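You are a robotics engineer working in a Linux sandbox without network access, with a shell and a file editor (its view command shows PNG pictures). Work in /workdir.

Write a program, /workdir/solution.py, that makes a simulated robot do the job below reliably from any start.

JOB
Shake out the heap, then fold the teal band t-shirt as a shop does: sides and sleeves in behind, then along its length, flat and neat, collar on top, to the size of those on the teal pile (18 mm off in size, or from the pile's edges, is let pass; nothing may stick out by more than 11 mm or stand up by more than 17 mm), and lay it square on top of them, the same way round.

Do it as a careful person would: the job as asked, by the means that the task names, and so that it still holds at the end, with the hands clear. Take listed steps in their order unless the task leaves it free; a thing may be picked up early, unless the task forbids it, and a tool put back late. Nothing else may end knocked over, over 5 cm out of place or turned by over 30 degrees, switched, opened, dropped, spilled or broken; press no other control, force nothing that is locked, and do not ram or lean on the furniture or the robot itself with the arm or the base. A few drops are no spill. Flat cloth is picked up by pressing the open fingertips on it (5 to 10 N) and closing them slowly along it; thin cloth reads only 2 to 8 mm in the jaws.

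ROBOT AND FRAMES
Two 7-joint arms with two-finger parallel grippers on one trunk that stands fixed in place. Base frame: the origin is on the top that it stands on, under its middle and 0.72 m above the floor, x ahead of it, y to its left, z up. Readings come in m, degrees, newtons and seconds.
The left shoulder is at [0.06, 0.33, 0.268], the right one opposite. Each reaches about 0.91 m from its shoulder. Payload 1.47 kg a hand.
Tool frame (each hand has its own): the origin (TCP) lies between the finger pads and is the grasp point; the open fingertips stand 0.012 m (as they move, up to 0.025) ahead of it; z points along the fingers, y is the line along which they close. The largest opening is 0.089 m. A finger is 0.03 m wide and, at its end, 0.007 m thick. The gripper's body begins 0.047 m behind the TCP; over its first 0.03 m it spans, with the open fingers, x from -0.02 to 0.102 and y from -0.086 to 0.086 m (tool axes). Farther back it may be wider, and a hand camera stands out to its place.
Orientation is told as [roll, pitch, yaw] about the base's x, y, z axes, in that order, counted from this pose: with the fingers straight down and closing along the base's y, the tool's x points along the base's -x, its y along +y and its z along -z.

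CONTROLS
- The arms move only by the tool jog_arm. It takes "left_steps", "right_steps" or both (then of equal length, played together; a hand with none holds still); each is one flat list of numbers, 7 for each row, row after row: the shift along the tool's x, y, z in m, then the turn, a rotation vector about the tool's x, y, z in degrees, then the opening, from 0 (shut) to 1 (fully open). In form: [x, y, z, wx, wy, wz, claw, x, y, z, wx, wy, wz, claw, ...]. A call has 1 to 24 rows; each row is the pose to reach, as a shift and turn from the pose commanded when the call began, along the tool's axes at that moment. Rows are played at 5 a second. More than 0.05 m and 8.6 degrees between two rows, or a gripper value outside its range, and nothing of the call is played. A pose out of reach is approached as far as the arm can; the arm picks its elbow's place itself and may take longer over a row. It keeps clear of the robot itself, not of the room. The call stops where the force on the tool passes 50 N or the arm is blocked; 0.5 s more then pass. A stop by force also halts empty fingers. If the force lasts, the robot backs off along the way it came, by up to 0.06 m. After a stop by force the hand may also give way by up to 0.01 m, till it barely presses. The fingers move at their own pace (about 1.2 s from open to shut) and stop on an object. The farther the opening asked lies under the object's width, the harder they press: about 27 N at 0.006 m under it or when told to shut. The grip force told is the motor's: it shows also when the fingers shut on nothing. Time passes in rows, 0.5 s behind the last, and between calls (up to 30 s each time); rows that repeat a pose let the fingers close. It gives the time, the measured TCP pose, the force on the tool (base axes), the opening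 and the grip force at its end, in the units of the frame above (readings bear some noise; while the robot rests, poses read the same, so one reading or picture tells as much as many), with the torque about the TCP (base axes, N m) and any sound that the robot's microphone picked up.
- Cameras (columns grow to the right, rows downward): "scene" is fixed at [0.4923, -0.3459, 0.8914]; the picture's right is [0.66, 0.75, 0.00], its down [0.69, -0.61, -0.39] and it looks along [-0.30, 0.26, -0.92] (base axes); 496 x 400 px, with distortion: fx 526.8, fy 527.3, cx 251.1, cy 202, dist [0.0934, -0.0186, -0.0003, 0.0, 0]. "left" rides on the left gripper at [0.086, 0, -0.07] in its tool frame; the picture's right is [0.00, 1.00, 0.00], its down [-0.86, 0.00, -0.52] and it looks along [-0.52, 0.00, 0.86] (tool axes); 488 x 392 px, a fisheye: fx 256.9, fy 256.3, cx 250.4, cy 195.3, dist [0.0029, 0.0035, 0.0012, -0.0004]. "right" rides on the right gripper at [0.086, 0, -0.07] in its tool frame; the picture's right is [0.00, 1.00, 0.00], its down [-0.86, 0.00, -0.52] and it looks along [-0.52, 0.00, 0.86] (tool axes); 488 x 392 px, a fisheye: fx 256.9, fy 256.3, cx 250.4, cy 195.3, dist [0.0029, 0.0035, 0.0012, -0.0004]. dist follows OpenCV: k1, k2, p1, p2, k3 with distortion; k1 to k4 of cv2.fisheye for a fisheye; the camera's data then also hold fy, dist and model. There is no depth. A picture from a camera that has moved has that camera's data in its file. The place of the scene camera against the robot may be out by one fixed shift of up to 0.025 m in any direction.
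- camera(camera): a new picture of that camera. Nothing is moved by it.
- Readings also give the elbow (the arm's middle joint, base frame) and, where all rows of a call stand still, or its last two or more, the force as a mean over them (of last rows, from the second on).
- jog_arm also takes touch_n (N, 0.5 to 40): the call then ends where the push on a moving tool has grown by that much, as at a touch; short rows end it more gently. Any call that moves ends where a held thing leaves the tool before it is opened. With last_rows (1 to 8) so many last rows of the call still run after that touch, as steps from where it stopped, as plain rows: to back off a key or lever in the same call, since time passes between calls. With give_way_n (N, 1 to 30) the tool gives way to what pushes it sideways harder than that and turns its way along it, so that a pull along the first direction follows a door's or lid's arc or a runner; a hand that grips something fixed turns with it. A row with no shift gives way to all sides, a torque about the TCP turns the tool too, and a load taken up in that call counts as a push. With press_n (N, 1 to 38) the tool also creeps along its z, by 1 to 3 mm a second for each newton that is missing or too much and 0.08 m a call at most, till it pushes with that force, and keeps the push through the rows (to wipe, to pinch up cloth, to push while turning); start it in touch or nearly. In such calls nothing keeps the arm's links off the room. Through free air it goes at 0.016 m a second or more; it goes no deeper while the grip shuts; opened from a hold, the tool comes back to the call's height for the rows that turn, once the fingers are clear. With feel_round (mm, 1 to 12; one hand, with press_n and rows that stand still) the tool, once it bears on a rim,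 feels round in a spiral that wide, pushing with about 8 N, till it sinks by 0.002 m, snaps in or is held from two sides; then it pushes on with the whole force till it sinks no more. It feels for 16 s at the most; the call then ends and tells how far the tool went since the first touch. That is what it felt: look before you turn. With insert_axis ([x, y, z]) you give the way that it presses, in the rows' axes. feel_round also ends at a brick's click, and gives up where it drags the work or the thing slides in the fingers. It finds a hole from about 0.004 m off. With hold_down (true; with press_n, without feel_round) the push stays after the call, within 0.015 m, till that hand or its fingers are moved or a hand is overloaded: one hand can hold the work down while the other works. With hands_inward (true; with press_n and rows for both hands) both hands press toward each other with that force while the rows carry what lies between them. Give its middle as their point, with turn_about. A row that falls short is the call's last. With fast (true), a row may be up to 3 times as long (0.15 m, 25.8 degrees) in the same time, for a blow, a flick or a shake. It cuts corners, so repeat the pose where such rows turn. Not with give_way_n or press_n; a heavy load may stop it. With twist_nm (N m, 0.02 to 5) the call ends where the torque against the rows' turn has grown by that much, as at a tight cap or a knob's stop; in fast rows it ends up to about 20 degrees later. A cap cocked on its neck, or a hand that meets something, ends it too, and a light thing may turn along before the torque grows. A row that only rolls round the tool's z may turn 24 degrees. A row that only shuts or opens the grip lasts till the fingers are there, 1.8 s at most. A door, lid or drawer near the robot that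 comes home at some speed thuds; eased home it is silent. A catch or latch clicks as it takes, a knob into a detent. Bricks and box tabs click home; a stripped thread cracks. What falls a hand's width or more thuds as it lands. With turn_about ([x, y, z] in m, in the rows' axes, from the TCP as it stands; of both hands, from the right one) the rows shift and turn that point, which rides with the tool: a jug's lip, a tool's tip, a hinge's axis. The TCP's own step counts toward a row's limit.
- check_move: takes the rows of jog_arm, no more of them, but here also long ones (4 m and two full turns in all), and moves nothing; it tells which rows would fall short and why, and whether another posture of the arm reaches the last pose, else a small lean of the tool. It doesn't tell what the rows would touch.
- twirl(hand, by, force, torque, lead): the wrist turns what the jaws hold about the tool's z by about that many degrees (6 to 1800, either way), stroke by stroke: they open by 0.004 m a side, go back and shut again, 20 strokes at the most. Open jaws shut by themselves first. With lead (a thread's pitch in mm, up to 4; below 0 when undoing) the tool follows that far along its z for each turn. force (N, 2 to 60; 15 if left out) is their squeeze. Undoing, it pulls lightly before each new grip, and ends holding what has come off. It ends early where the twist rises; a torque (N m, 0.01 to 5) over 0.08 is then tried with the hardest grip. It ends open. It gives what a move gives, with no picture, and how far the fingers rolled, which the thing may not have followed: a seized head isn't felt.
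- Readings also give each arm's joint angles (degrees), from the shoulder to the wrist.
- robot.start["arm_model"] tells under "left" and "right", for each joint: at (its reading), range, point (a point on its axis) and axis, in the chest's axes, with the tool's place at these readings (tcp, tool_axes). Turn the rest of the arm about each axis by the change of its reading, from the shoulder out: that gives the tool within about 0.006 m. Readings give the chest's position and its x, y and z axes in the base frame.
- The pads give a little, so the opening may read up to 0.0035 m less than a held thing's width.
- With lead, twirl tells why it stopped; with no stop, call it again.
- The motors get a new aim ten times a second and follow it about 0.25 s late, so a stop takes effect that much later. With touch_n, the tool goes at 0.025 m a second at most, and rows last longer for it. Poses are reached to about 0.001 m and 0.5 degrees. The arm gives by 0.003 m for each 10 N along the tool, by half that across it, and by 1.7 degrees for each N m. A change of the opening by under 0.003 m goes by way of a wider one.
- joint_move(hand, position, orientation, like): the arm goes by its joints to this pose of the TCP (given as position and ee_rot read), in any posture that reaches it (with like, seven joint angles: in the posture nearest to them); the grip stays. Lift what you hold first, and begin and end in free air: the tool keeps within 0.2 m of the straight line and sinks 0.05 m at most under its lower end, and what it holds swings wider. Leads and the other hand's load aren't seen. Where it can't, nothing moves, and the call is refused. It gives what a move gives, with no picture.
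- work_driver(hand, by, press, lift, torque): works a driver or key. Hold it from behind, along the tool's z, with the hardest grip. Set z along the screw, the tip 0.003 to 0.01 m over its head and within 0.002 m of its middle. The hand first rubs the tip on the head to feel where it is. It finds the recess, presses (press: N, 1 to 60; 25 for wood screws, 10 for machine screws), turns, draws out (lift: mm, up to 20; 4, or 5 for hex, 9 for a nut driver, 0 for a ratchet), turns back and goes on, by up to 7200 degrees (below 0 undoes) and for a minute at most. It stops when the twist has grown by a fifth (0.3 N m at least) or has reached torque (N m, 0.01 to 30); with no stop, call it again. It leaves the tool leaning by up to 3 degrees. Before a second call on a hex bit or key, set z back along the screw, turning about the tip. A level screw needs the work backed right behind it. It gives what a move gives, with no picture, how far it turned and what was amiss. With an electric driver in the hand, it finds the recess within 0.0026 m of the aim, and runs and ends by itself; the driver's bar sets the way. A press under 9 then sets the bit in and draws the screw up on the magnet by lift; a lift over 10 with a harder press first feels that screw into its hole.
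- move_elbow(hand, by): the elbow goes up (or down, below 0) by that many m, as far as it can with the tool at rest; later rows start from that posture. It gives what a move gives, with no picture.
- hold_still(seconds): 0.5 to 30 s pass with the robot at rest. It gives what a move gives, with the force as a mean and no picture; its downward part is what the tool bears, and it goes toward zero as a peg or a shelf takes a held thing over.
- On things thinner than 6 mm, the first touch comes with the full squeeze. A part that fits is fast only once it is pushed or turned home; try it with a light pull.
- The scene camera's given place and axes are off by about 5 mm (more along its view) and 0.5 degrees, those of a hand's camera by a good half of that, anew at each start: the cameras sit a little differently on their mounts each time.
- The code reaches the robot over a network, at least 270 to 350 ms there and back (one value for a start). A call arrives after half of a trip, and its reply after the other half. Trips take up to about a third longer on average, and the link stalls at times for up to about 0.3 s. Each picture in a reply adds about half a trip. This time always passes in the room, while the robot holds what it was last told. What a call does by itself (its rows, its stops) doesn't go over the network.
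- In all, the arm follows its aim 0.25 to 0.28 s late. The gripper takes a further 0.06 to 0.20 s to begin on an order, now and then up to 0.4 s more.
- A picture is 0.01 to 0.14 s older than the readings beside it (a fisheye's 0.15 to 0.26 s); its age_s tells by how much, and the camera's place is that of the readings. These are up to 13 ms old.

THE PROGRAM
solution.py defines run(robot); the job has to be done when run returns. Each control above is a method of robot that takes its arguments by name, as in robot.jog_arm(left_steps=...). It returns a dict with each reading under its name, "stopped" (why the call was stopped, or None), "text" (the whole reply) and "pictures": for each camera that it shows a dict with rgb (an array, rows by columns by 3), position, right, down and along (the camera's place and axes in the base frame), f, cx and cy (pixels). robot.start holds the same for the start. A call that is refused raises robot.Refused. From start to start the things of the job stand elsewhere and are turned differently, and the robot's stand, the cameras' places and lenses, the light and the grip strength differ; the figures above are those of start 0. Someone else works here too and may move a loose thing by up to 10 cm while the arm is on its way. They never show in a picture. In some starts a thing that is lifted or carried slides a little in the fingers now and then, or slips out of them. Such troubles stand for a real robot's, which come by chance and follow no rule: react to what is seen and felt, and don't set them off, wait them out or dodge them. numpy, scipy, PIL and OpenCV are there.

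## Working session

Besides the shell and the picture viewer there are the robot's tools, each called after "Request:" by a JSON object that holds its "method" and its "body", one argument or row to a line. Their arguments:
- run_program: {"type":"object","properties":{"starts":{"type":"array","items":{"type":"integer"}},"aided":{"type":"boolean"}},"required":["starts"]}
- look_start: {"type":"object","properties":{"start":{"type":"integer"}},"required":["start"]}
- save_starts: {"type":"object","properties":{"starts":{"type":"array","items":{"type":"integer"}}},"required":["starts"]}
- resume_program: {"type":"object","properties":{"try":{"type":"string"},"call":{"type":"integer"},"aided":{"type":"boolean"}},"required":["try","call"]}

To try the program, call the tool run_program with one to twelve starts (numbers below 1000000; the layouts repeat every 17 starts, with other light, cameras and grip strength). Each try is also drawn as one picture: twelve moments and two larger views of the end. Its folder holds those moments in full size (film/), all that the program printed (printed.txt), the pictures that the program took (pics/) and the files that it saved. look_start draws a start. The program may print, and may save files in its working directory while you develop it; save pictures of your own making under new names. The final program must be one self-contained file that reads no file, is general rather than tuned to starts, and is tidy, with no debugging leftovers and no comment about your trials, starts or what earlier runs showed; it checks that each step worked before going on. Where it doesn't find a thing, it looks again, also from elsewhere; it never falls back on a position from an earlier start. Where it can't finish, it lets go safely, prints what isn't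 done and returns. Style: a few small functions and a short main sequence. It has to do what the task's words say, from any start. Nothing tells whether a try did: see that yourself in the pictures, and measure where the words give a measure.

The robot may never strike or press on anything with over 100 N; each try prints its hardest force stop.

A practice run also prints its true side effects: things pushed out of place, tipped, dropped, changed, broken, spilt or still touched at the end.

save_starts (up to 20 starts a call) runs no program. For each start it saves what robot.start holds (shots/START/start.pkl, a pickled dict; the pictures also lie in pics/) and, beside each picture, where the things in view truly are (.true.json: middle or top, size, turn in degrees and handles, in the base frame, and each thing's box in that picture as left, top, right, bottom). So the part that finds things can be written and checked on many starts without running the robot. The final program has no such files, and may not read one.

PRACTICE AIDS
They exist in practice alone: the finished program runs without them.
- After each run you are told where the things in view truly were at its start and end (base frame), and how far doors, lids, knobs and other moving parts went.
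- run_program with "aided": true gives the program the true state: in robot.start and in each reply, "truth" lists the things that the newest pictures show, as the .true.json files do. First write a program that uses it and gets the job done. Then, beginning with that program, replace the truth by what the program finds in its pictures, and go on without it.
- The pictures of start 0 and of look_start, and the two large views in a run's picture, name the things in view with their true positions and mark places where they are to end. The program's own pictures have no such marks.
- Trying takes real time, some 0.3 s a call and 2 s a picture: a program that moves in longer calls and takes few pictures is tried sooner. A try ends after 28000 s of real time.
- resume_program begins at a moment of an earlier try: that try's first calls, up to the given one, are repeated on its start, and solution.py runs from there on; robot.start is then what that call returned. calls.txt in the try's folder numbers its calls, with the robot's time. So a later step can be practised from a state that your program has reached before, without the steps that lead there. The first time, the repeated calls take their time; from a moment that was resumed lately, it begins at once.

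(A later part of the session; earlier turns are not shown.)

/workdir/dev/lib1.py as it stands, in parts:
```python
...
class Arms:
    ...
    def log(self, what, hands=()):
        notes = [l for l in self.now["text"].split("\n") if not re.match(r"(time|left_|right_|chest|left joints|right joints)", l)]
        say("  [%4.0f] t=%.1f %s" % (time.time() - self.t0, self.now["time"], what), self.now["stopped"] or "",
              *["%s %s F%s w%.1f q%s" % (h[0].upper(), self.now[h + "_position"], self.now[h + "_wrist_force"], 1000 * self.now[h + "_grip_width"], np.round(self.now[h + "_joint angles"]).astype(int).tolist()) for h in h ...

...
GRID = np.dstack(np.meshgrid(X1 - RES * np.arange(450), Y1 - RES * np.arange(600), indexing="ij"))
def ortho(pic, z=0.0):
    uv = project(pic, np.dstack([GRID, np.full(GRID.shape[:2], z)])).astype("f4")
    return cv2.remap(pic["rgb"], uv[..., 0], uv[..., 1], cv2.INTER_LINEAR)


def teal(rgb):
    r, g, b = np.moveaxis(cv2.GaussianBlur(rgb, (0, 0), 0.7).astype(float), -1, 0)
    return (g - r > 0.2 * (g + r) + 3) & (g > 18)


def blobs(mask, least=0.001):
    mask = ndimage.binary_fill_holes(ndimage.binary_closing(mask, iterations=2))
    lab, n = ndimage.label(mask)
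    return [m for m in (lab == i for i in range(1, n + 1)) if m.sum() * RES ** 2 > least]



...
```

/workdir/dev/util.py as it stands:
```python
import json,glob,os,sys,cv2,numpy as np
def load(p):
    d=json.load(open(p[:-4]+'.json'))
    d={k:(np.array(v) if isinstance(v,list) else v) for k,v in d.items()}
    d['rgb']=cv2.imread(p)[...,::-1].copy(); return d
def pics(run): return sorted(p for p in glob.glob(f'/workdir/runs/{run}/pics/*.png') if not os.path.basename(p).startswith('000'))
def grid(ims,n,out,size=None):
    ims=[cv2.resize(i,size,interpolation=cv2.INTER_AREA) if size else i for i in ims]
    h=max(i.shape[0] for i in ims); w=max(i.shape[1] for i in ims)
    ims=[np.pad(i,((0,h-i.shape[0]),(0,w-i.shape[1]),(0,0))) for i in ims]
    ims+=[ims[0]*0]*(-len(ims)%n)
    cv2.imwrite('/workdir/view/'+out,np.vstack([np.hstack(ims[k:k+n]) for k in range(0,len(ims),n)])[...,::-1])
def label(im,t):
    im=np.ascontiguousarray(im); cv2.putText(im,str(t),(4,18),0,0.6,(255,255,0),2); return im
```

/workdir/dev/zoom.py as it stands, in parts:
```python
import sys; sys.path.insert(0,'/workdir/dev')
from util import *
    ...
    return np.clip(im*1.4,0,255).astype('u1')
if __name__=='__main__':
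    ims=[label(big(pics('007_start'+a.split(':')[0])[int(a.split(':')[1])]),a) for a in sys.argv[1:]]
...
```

View /workdir/view/a.png

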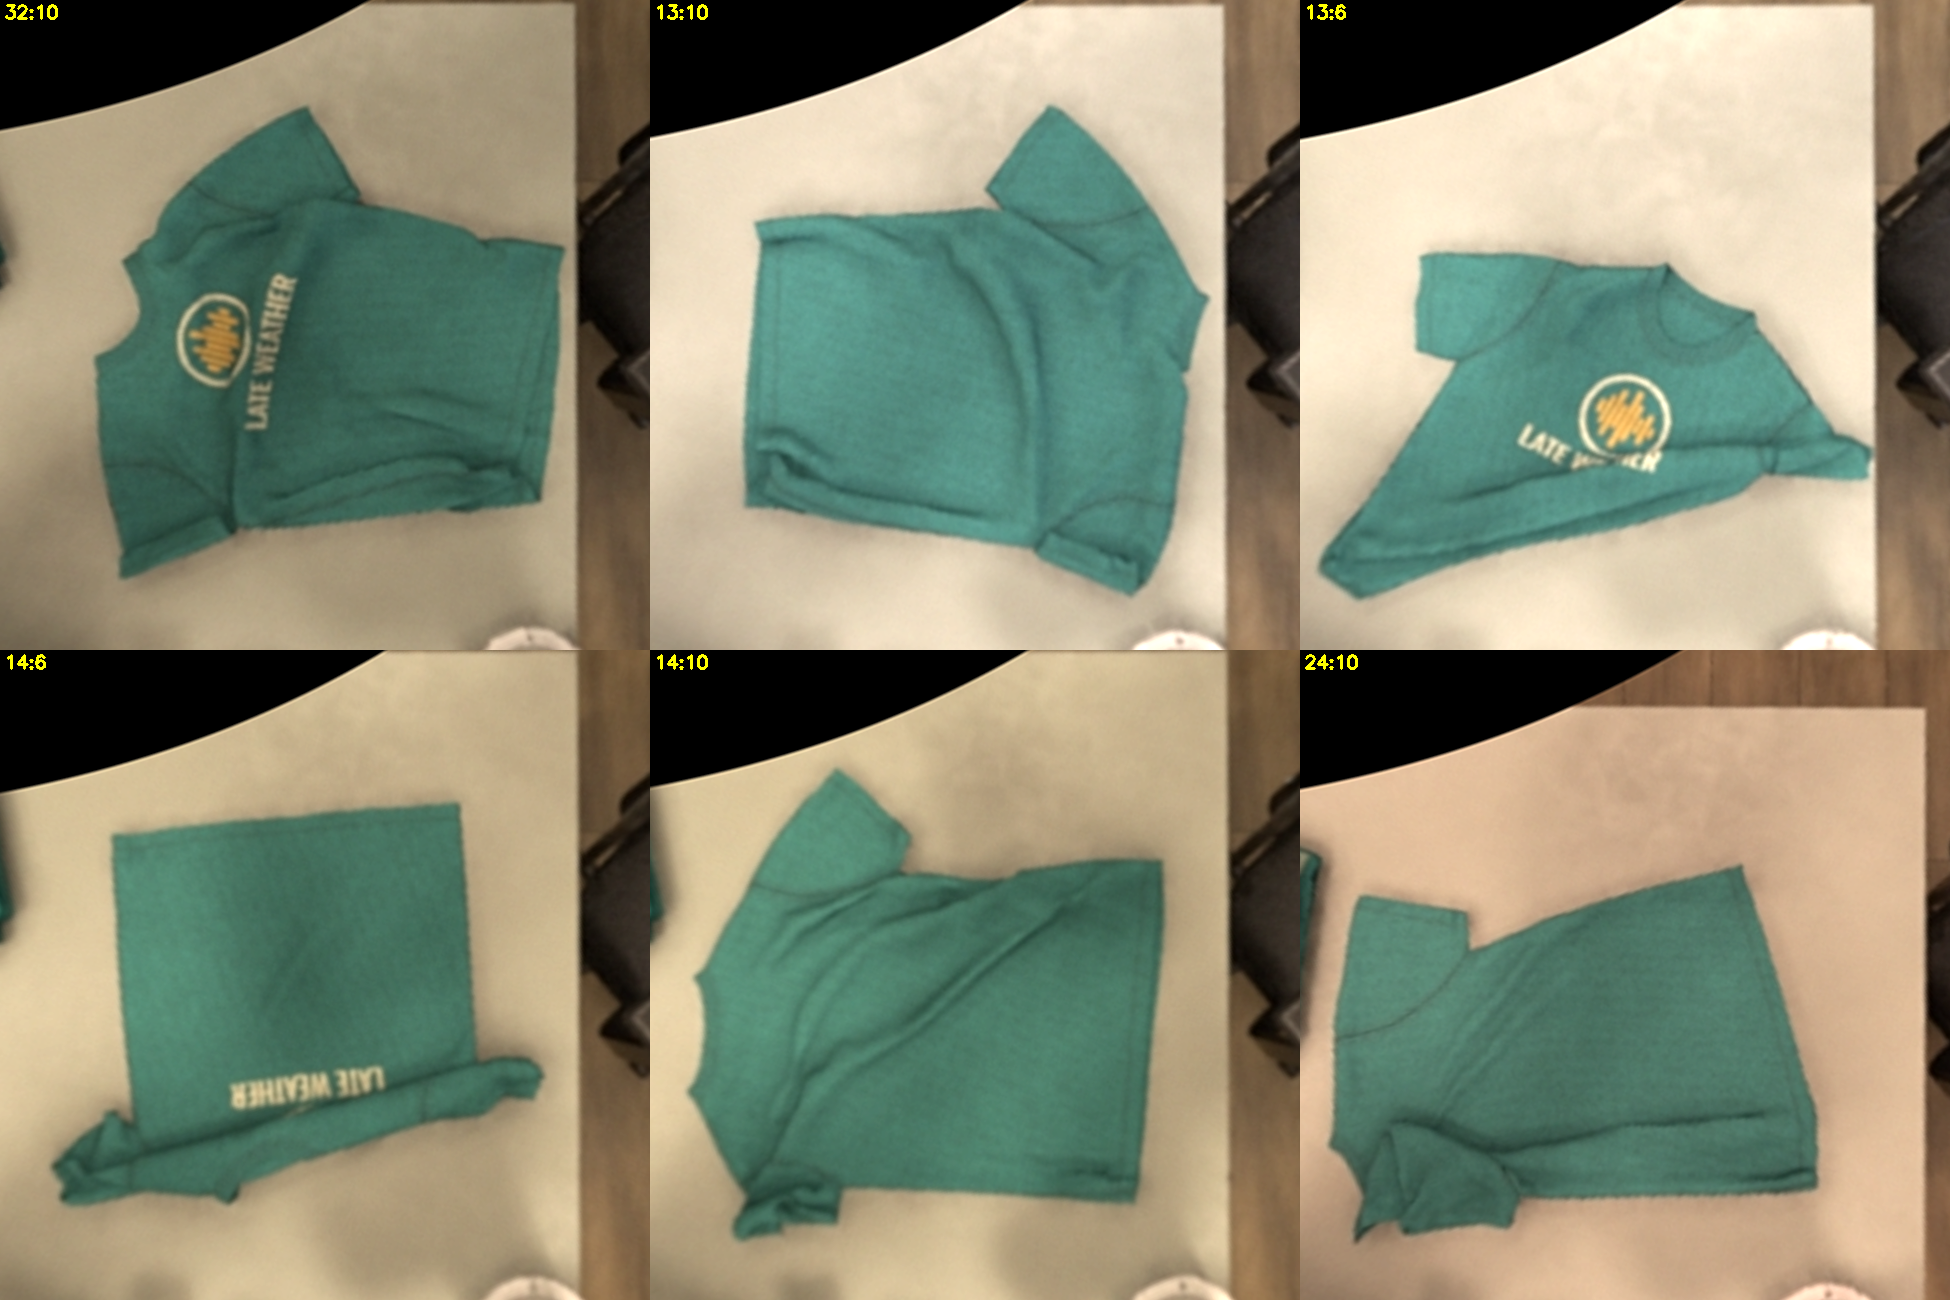

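```bash
cd /workdir; cat > dev/m1.py <<'E'
import sys; sys.path.insert(0,'/workdir/dev')
from util import *
import lib1 as L
from scipy import ndimage
STEP=0.004
def resample(z):
    s=np.r_[0,np.cumsum(abs(np.diff(z)))]; t=np.arange(0,s[-1],STEP)
    return np.interp(t,s,z.real)+1j*np.interp(t,s,z.imag)
def outline(mask):
    c=max(cv2.findContours(mask.astype('u1'),cv2.RETR_EXTERNAL,cv2.CHAIN_APPROX_NONE)[0],key=len)[:,0]
    p=L.GRID[c[:,1],c[:,0]]; p=ndimage.gaussian_filter1d(p,1.5,axis=0,mode='wrap'); z=p[:,0]+1j*p[:,1]
    return resample(np.r_[z,z[0]])
def match(z,pat):
    p=resample(np.array(pat)); seg=z[(np.arange(len(z))[:,None]+np.arange(len(p)))%len(z)]
    c=seg.mean(1); seg=seg-c[:,None]; q=p-p.mean()
    rot=seg@q.conj(); rot/=abs(rot)
    return np.sqrt((abs(seg-rot[:,None]*q)**2).mean(1)),c-rot*p.mean(),rot
N,B,S,T1,T2,A,H=0.053j,0.014+0.064j,0.055+0.142j,0.122+0.258j,0.208+0.212j,0.193+0.1725j,0.475+0.1725j
SH=[0.035-0.1j,B.conjugate(),-N,0.012-0.03j,0.015,0.012+0.03j,N,B,S,T1,T1+0.8*(T2-T1)]
HE=[H-0.12,H,H-0.12j]
def px(z): return (int((L.Y1-z.imag)/L.RES)-130,int((L.X1-z.real)/L.RES)-60)
def mask_of(pic):
    m=L.teal(L.ortho(pic,0.004))&(L.GRID[...,0]<0.8)&(L.GRID[...,1]<0.17)
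    return max(L.blobs(m),key=lambda b:b.sum())
if __name__=='__main__':
  ims=[]
  for s in [9,10,13,14,15,26,27,32,24]:
    for k in [6,10,14]:
        pic=load(pics(f'007_start{s}')[k]); im=L.ortho(pic,0.004)[60:420,130:560].copy(); m=mask_of(pic); z=outline(m)
        if (z.conj()*np.roll(z,-1)).imag.sum()>0: z=z[::-1]
        txt=[]
        for side,col in((1,(255,0,0)),(-1,(0,0,255))):
            f=(lambda p:np.array(p)) if side>0 else np.conj
            zz=z[::side]
            e,o,r=match(zz,f(SH)); i=e.argmin()
            cv2.polylines(im,[np.array([px(o[i]+r[i]*p) for p in f(SH)])],0,col,1)
            e2,o2,r2=match(zz,f(HE)); d=abs(o2+r2*f(H)-o[i]-r[i]*f(H)); ang=abs(np.angle(r2/r[i]))
            j=(e2+0.03*d+0.005*ang).argmin()
            cv2.polylines(im,[np.array([px(o2[j]+r2[j]*p) for p in f(HE)])],0,col,1)
            cv2.putText(im,'%.1f | %.1f d%.0f a%.0f'%(e[i]*1e3,e2[j]*1e3,d[j]*1e3,np.degrees(ang[j])),(5,335+side*10),0,0.55,col,2)
        ims.append(label(im,f'{s}:{k} area {m.sum()*4e-6:.3f}'))
  grid(ims,6,'a.png',(330,276))
E
python3 dev/m1.py
```

```text
Traceback (most recent call last):
  File "/workdir/dev/m1.py", line 29, in <module>
    pic=load(pics(f'007_start{s}')[k]); im=L.ortho(pic,0.004)[60:420,130:560].copy(); m=mask_of(pic); z=outline(m)
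                                                                                        ~~~~~~~^^^^^
  File "/workdir/dev/m1.py", line 24, in mask_of
    return max(L.blobs(m),key=lambda b:b.sum())
ValueError: max() iterable argument is empty
```

View /workdir/view/a.png

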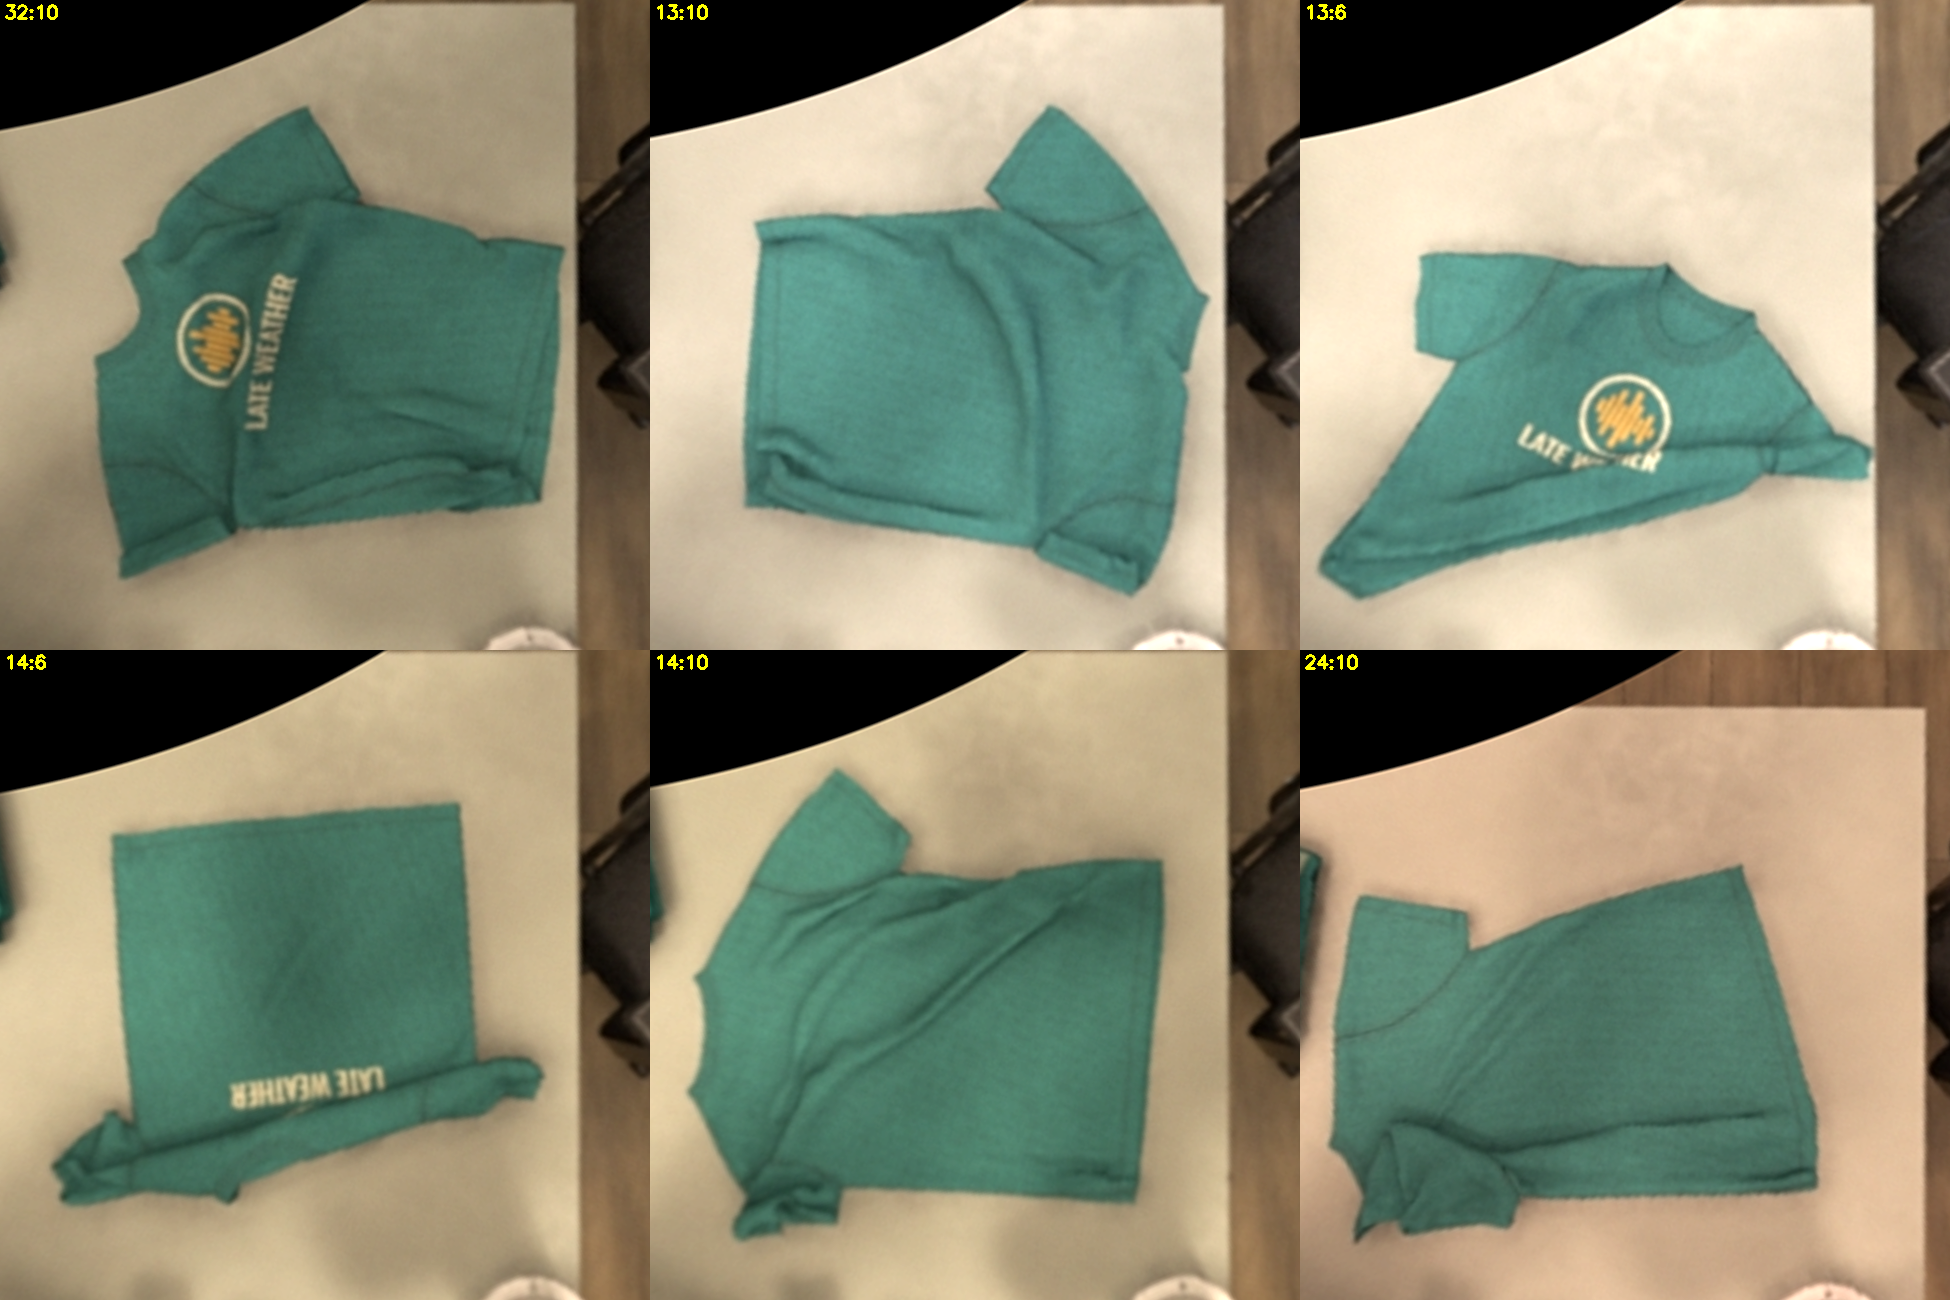

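```bash
cd /workdir; sed -i 's/&(L.GRID\[...,1\]<0.17)/\&((L.GRID[...,1]<0.125)|(L.GRID[...,0]<0.36))/; s/        pic=load(pics(f.007_start{s}.)\[k\]);/        if (s,k) in [(9,14),(10,14),(14,14)]: continue\n&/' dev/m1.py; python3 dev/m1.py
```

```text
(no output)
```

View /workdir/view/a.png

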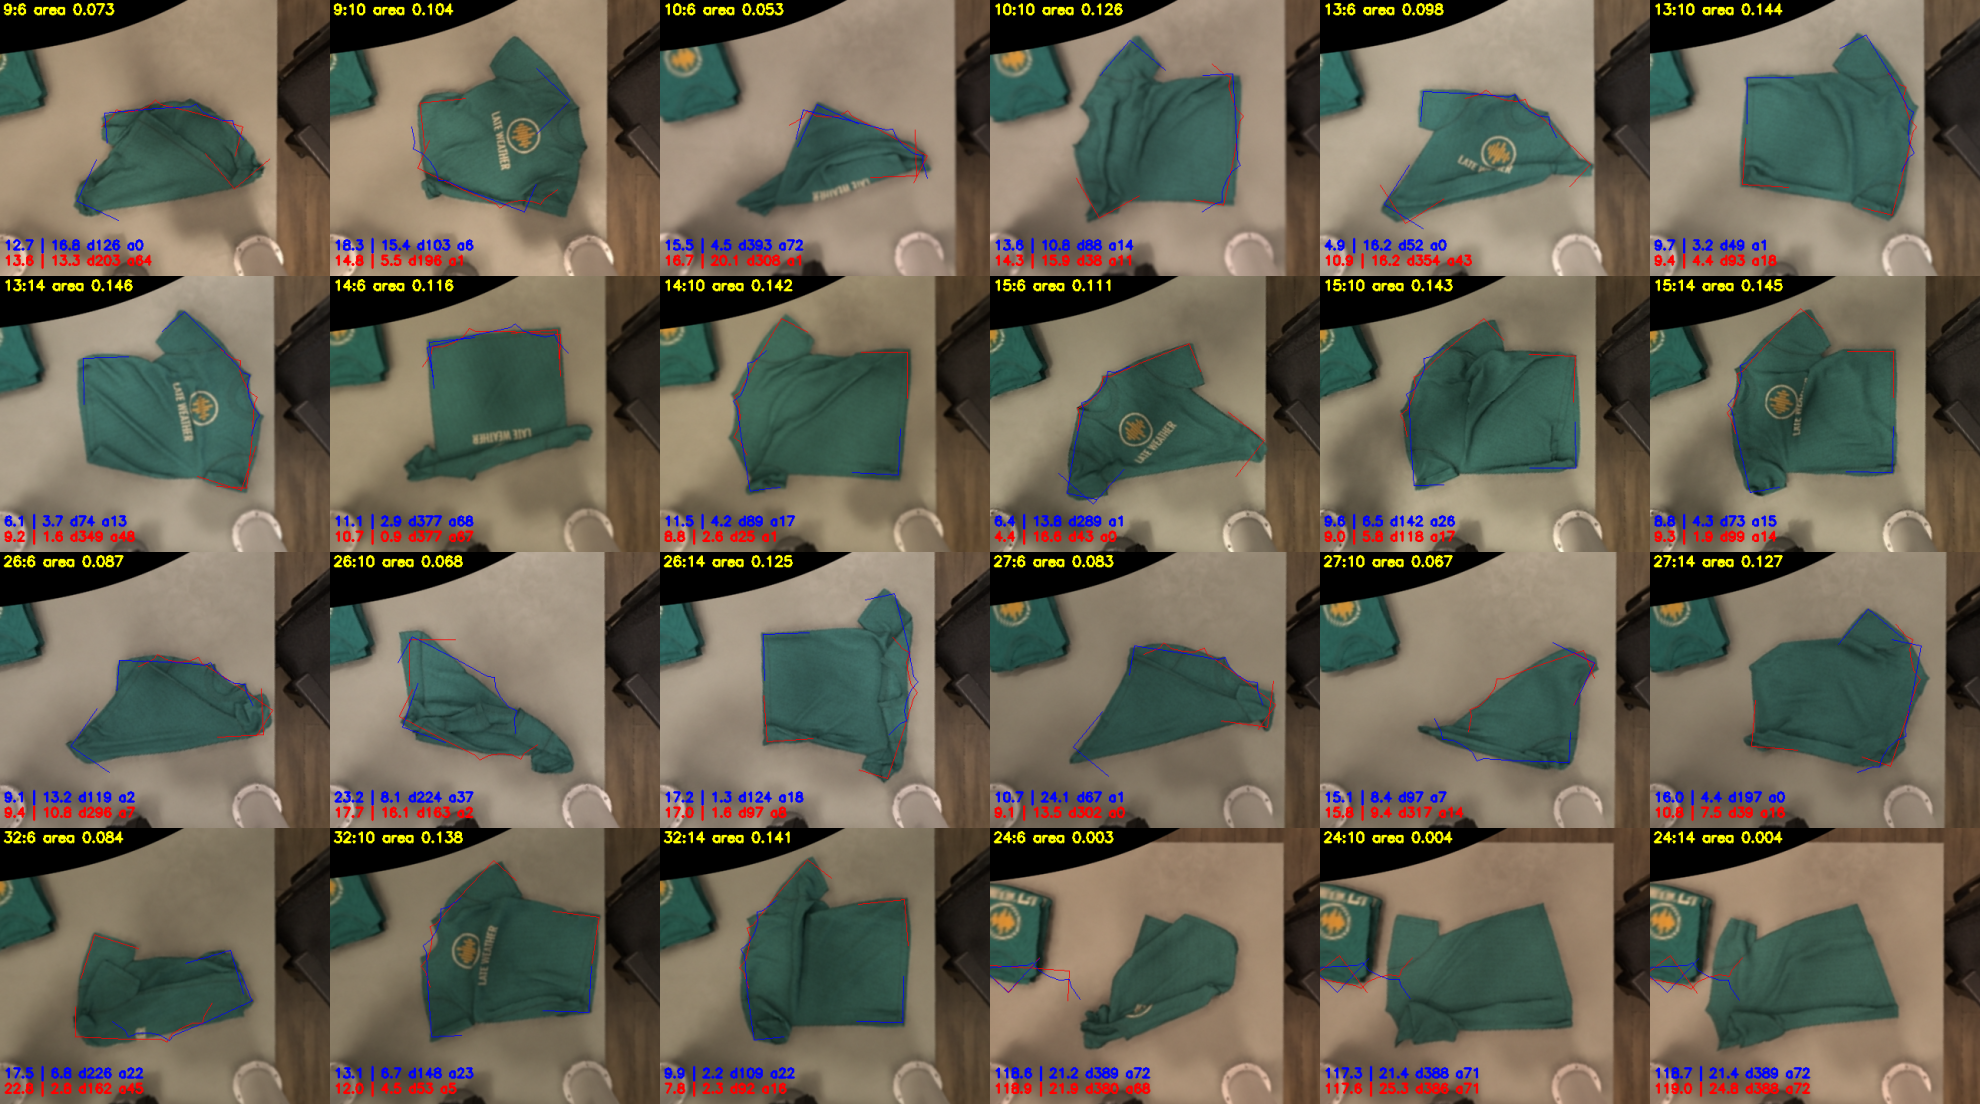

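```bash
cd /workdir; cat > dev/c1.py <<'E'
import sys; sys.path.insert(0,'/workdir/dev')
from util import *
import lib1 as L
ims=[]
for s in [9,13,14,26,32,24]:
    for k in [5,6]:
        pic=load(pics(f'007_start{s}')[k]); im=L.ortho(pic,0.0)
        l=np.log(cv2.GaussianBlur(im,(0,0),0.8)+4.0)
        a=l[...,1]-l[...,0]; b=l[...,1]-l[...,2]
        reg=(abs(L.GRID[...,0]-0.35)<0.17)&(abs(L.GRID[...,1]+0.1)<0.27)&(im.sum(2)>0)
        br=reg&(l[...,0]>np.percentile(l[...,0][reg],70))
        a0,b0=np.median(a[br]),np.median(b[br])
        print(s,k,'table',np.median(im[br],0),round(a0,2),round(b0,2),'a pct',np.percentile((a-a0)[reg],[1,20,50,70,80,90,99]).round(2))
        if k==6:
            ims+=[im,cv2.applyColorMap(np.clip((a-a0+0.3)*200,0,255).astype('u1'),cv2.COLORMAP_JET)[...,::-1],cv2.applyColorMap(np.clip((b-b0-a+a0+0.5)*255,0,255).astype('u1'),cv2.COLORMAP_JET)[...,::-1]]
grid(ims,6,'a.png',(320,240))
ps=sorted(glob.glob('/workdir/runs/002_start3/pics/*.png')); print(ps)
grid([load(p)['rgb'] for p in ps[:9]],3,'b.png')
E
python3 dev/c1.py; cat shots/3/pics/000_scene.true.json; cat shots/3/pics/000_left.true.json;cat shots/3/pics/000_right.true.json
```

```text
9 5 table [163. 142. 116.] -0.14 0.2 a pct [-0.02 -0.    0.4   0.56  0.57  0.57  0.61]
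9 6 table [170. 149. 122.] -0.13 0.19 a pct [-0.02 -0.    0.47  0.56  0.56  0.57  0.6 ]
13 5 table [172. 150. 124.] -0.13 0.19 a pct [-0.02 -0.    0.47  0.55  0.56  0.57  0.59]
13 6 table [177. 165. 145.] -0.07 0.13 a pct [-0.02 -0.    0.41  0.56  0.56  0.57  0.59]
14 5 table [159. 145. 116.] -0.09 0.21 a pct [-0.02 -0.    0.53  0.56  0.57  0.57  0.6 ]
14 6 table [145. 131. 103.] -0.1 0.23 a pct [-0.02 -0.    0.53  0.57  0.57  0.58  0.6 ]
26 5 table [156. 144. 122.] -0.08 0.16 a pct [-0.02 -0.    0.34  0.56  0.57  0.58  0.6 ]
26 6 table [158. 145. 128.] -0.08 0.12 a pct [-0.02 -0.    0.43  0.56  0.57  0.58  0.6 ]
32 5 table [172. 150. 120.] -0.14 0.21 a pct [-0.02 -0.01  0.17  0.55  0.56  0.57  0.59]
32 6 table [133. 122.  99.] -0.09 0.2 a pct [-0.02 -0.    0.2   0.57  0.58  0.59  0.63]
24 5 table [86. 74. 60.] -0.15 0.19 a pct [-0.03 -0.01  0.01  0.61  0.62  0.64  0.69]
24 6 table [166. 140. 115.] -0.16 0.19 a pct [-0.02 -0.01  0.01  0.55  0.56  0.57  0.6 ]
['/workdir/runs/002_start3/pics/000_left.png', '/workdir/runs/002_start3/pics/000_right.png', '/workdir/runs/002_start3/pics/000_scene.png']
{"time_s": 0.0, "things": [{"name": "teal band t-shirt", "centre": [0.269, 0.019, 0.035], "corners": [[0.28, -0.085, 0.006], [0.388, -0.002, 0.007], [0.274, 0.112, 0.01], [0.143, 0.042, 0.004]], "top_z": 0.127, "own_corners": [[0.192, -0.007, 0.002], [0.256, 0.038, 0.001], [0.32, -0.067, 0.001], [0.186, 0.064, 0.003]], "lies_open": 0.17, "neck": [0.374, 0.004, 0.002], "box": [210, 241, 310, 377]}]}{"time_s": 0.0, "things": [{"name": "teal band t-shirt", "centre": [0.269, 0.019, 0.035], "corners": [[0.28, -0.085, 0.006], [0.388, -0.002, 0.007], [0.274, 0.112, 0.01], [0.143, 0.042, 0.004]], "top_z": 0.127, "own_corners": [[0.192, -0.007, 0.002], [0.256, 0.038, 0.001], [0.32, -0.067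, 0.001], [0.186, 0.064, 0.003]], "lies_open": 0.17, "neck": [0.374, 0.004, 0.002], "box": [-35, -64, 76, 104]}]}{"time_s": 0.0, "things": [{"name": "teal band t-shirt", "centre": [0.269, 0.019, 0.035], "corners": [[0.28, -0.085, 0.006], [0.388, -0.002, 0.007], [0.274, 0.112, 0.01], [0.143, 0.042, 0.004]], "top_z": 0.127, "own_corners": [[0.192, -0.007, 0.002], [0.256, 0.038, 0.001], [0.32, -0.067, 0.001], [0.186, 0.064, 0.003]], "lies_open": 0.17, "neck": [0.374, 0.004, 0.002], "box": [172, -95, 350, 70]}]}
```

View /workdir/view/a.png

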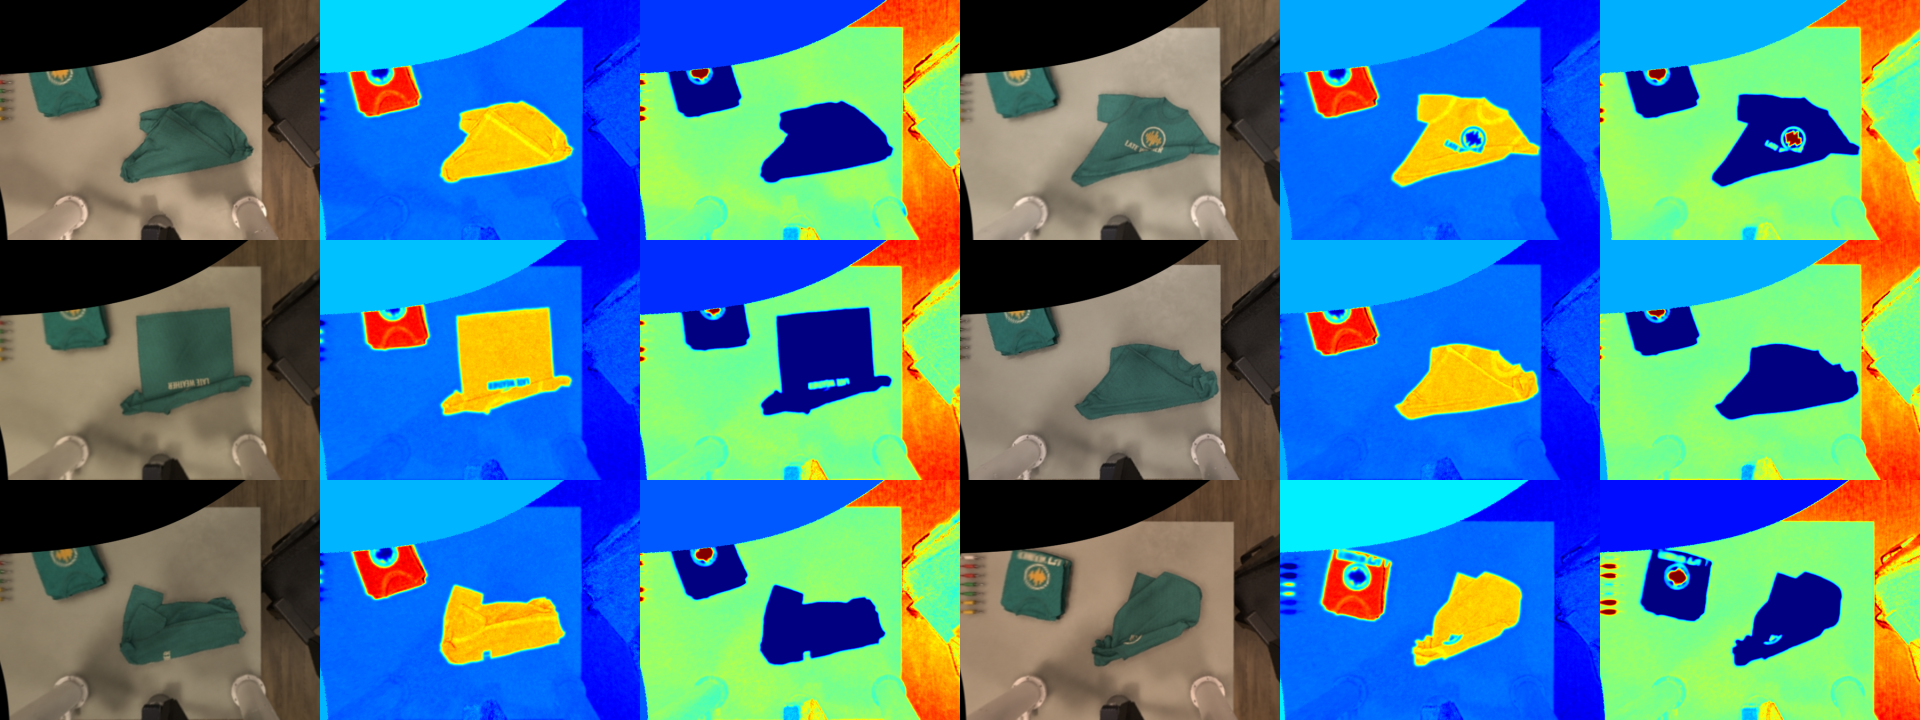

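View /workdir/view/b.png

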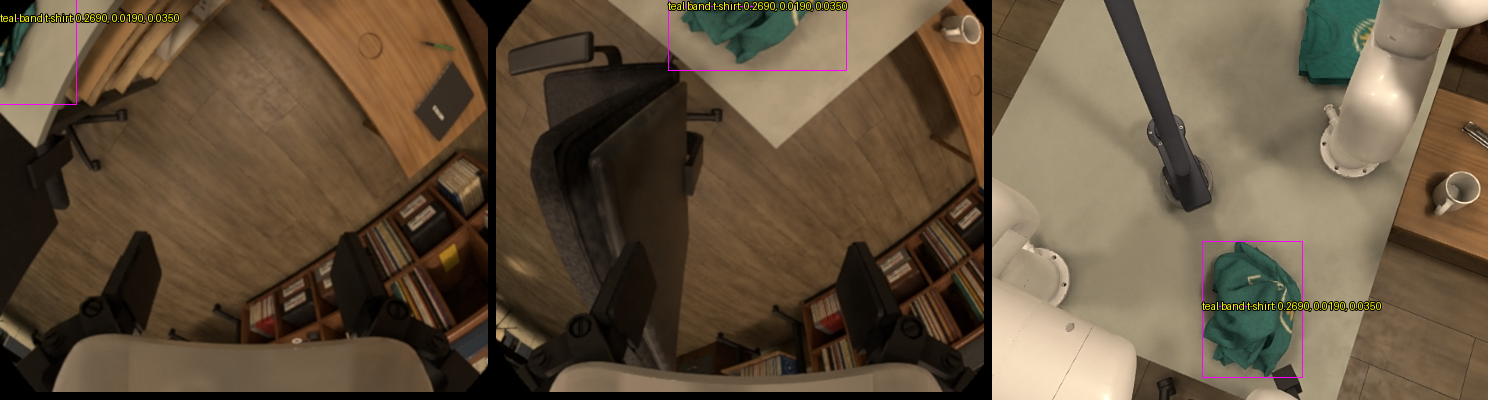

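```bash
cd /workdir; python3 -c "
import pickle
s=pickle.load(open('shots/0/start.pkl','rb'))
print(s['arm_model']['left']['range'],s['arm_model']['right']['range'])
"; grep -h -o "stopped[^LR]*" runs/00*/log.txt | sed 's/row [0-9]*/row N/' | sort | uniq -c | sort -rn | head; grep -h -i "reach" runs/00*/log.txt | cut -c1-600 | head -3; cat runs/007_start9/calls.txt | head -8
```

```text
[[-175.0, 175.0], [-116.0, 118.0], [-175.0, 175.0], [-3.0, 181.0], [-175.0, 175.0], [-95.0, 178.0], [-175.0, 175.0]] [[-175.0, 175.0], [-116.0, 118.0], [-175.0, 175.0], [-3.0, 181.0], [-175.0, 175.0], [-95.0, 178.0], [-175.0, 175.0]]
     14 stopped in row N (right hand): the force on the tool changed by as much as was asked; the commanded pose now lies on the row's line, as far along as the tool got 
     14 stopped in row N (right hand): the force on the tool changed by as much as was asked; the commanded pose now lies on the row's line, as far along as the tool got
     10 stopped in row N (left hand): the force on the tool changed by as much as was asked; the commanded pose now lies on the row's line, as far along as the tool got 
     10 stopped in row N (left hand): the force on the tool changed by as much as was asked; the commanded pose now lies on the row's line, as far along as the tool got
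      1 stopped in row N (right hand): the held thing left the tool; the commanded pose is now the measured one 
      1 stopped in row N (right hand): the held thing left the tool; the commanded pose is now the measured one
      1 stopped in row N (right hand): the force on the tool passed its limit at 62 N (the readings are from after the stop) (hand on the other arm); the commanded pose is now the measured one 
      1 stopped in row N (right hand): the force on the tool passed its limit at 62 N (the readings are from after the stop) (hand on the other arm); the commanded pose is now the measured one
      1 stopped in row N (right hand): the force on the tool passed its limit at 51 N (the readings are from after the stop) (hand on the other arm); the commanded pose is now the measured one 
      1 stopped in row N (right hand): the force on the tool passed its limit at 51 N (the readings are from after the stop) (hand on the other arm); the commanded pose is now the measured one
  [ 414] t=26.1 jog 11   R [0.3091, -0.0288, 0.1299] F[3.6, -30.5, 15.5] w40.2 q[17, -11, 33, 146, 12, 40, 24] right hand out of reach, approached as far as the arm can: row 8 (row 8: the arm would meet the other arm; short by 0.015 m and 1.0 degrees)
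  [ 560] t=38.4 jog 13  stopped in row 3 (right hand): the force on the tool passed its limit at 51 N (the readings are from after the stop) (hand on the other arm); the commanded pose is now the measured one R [0.3054, -0.0347, 0.174] F[-0.3, -0.2, -0.5] w0.5 q[18, -17, 29, 143, 17, 50, 20] L [0.3824, 0.0354, 0.1983] F[-0.9, 0.1, 0.0] w44.3 q[116, -17, -70, 128, -16, 58, 10] right hand out of reach, approached as far as the arm can: row 3 (row 3: the arm would meet the other arm; short by 0.034 m and 0.0 degrees) stops so far: 1, the hardest at 51 N stopped in row 3 (right hand): the force on
  [ 566] t=41.9 jog 24  stopped in row 4 (right hand): the arm was blocked (hand on the other arm); the commanded pose is now the measured one R [0.3085, -0.0433, 0.1821] F[-7.0, -7.4, 5.7] w0.1 q[18, -18, 28, 141, 14, 53, 18] L [0.3876, 0.0387, 0.2056] F[8.9, 8.4, -4.3] w87.3 q[114, -20, -71, 128, -14, 57, 8] right hand out of reach, approached as far as the arm can: row 3 (row 3: the arm would meet the other arm; short by 0.026 m and 2.0 degrees) stops so far: 3, the hardest at 51 N stopped in row 4 (right hand): the arm was blocked (hand on the other arm); the commanded pose is now the meas
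1 3.6 s joint_move
2 7.5 s joint_move
3 7.8 s camera
4 16.9 s jog_arm
5 20.1 s jog_arm
6 22.9 s jog_arm
7 27.6 s jog_arm
8 28.0 s camera
```

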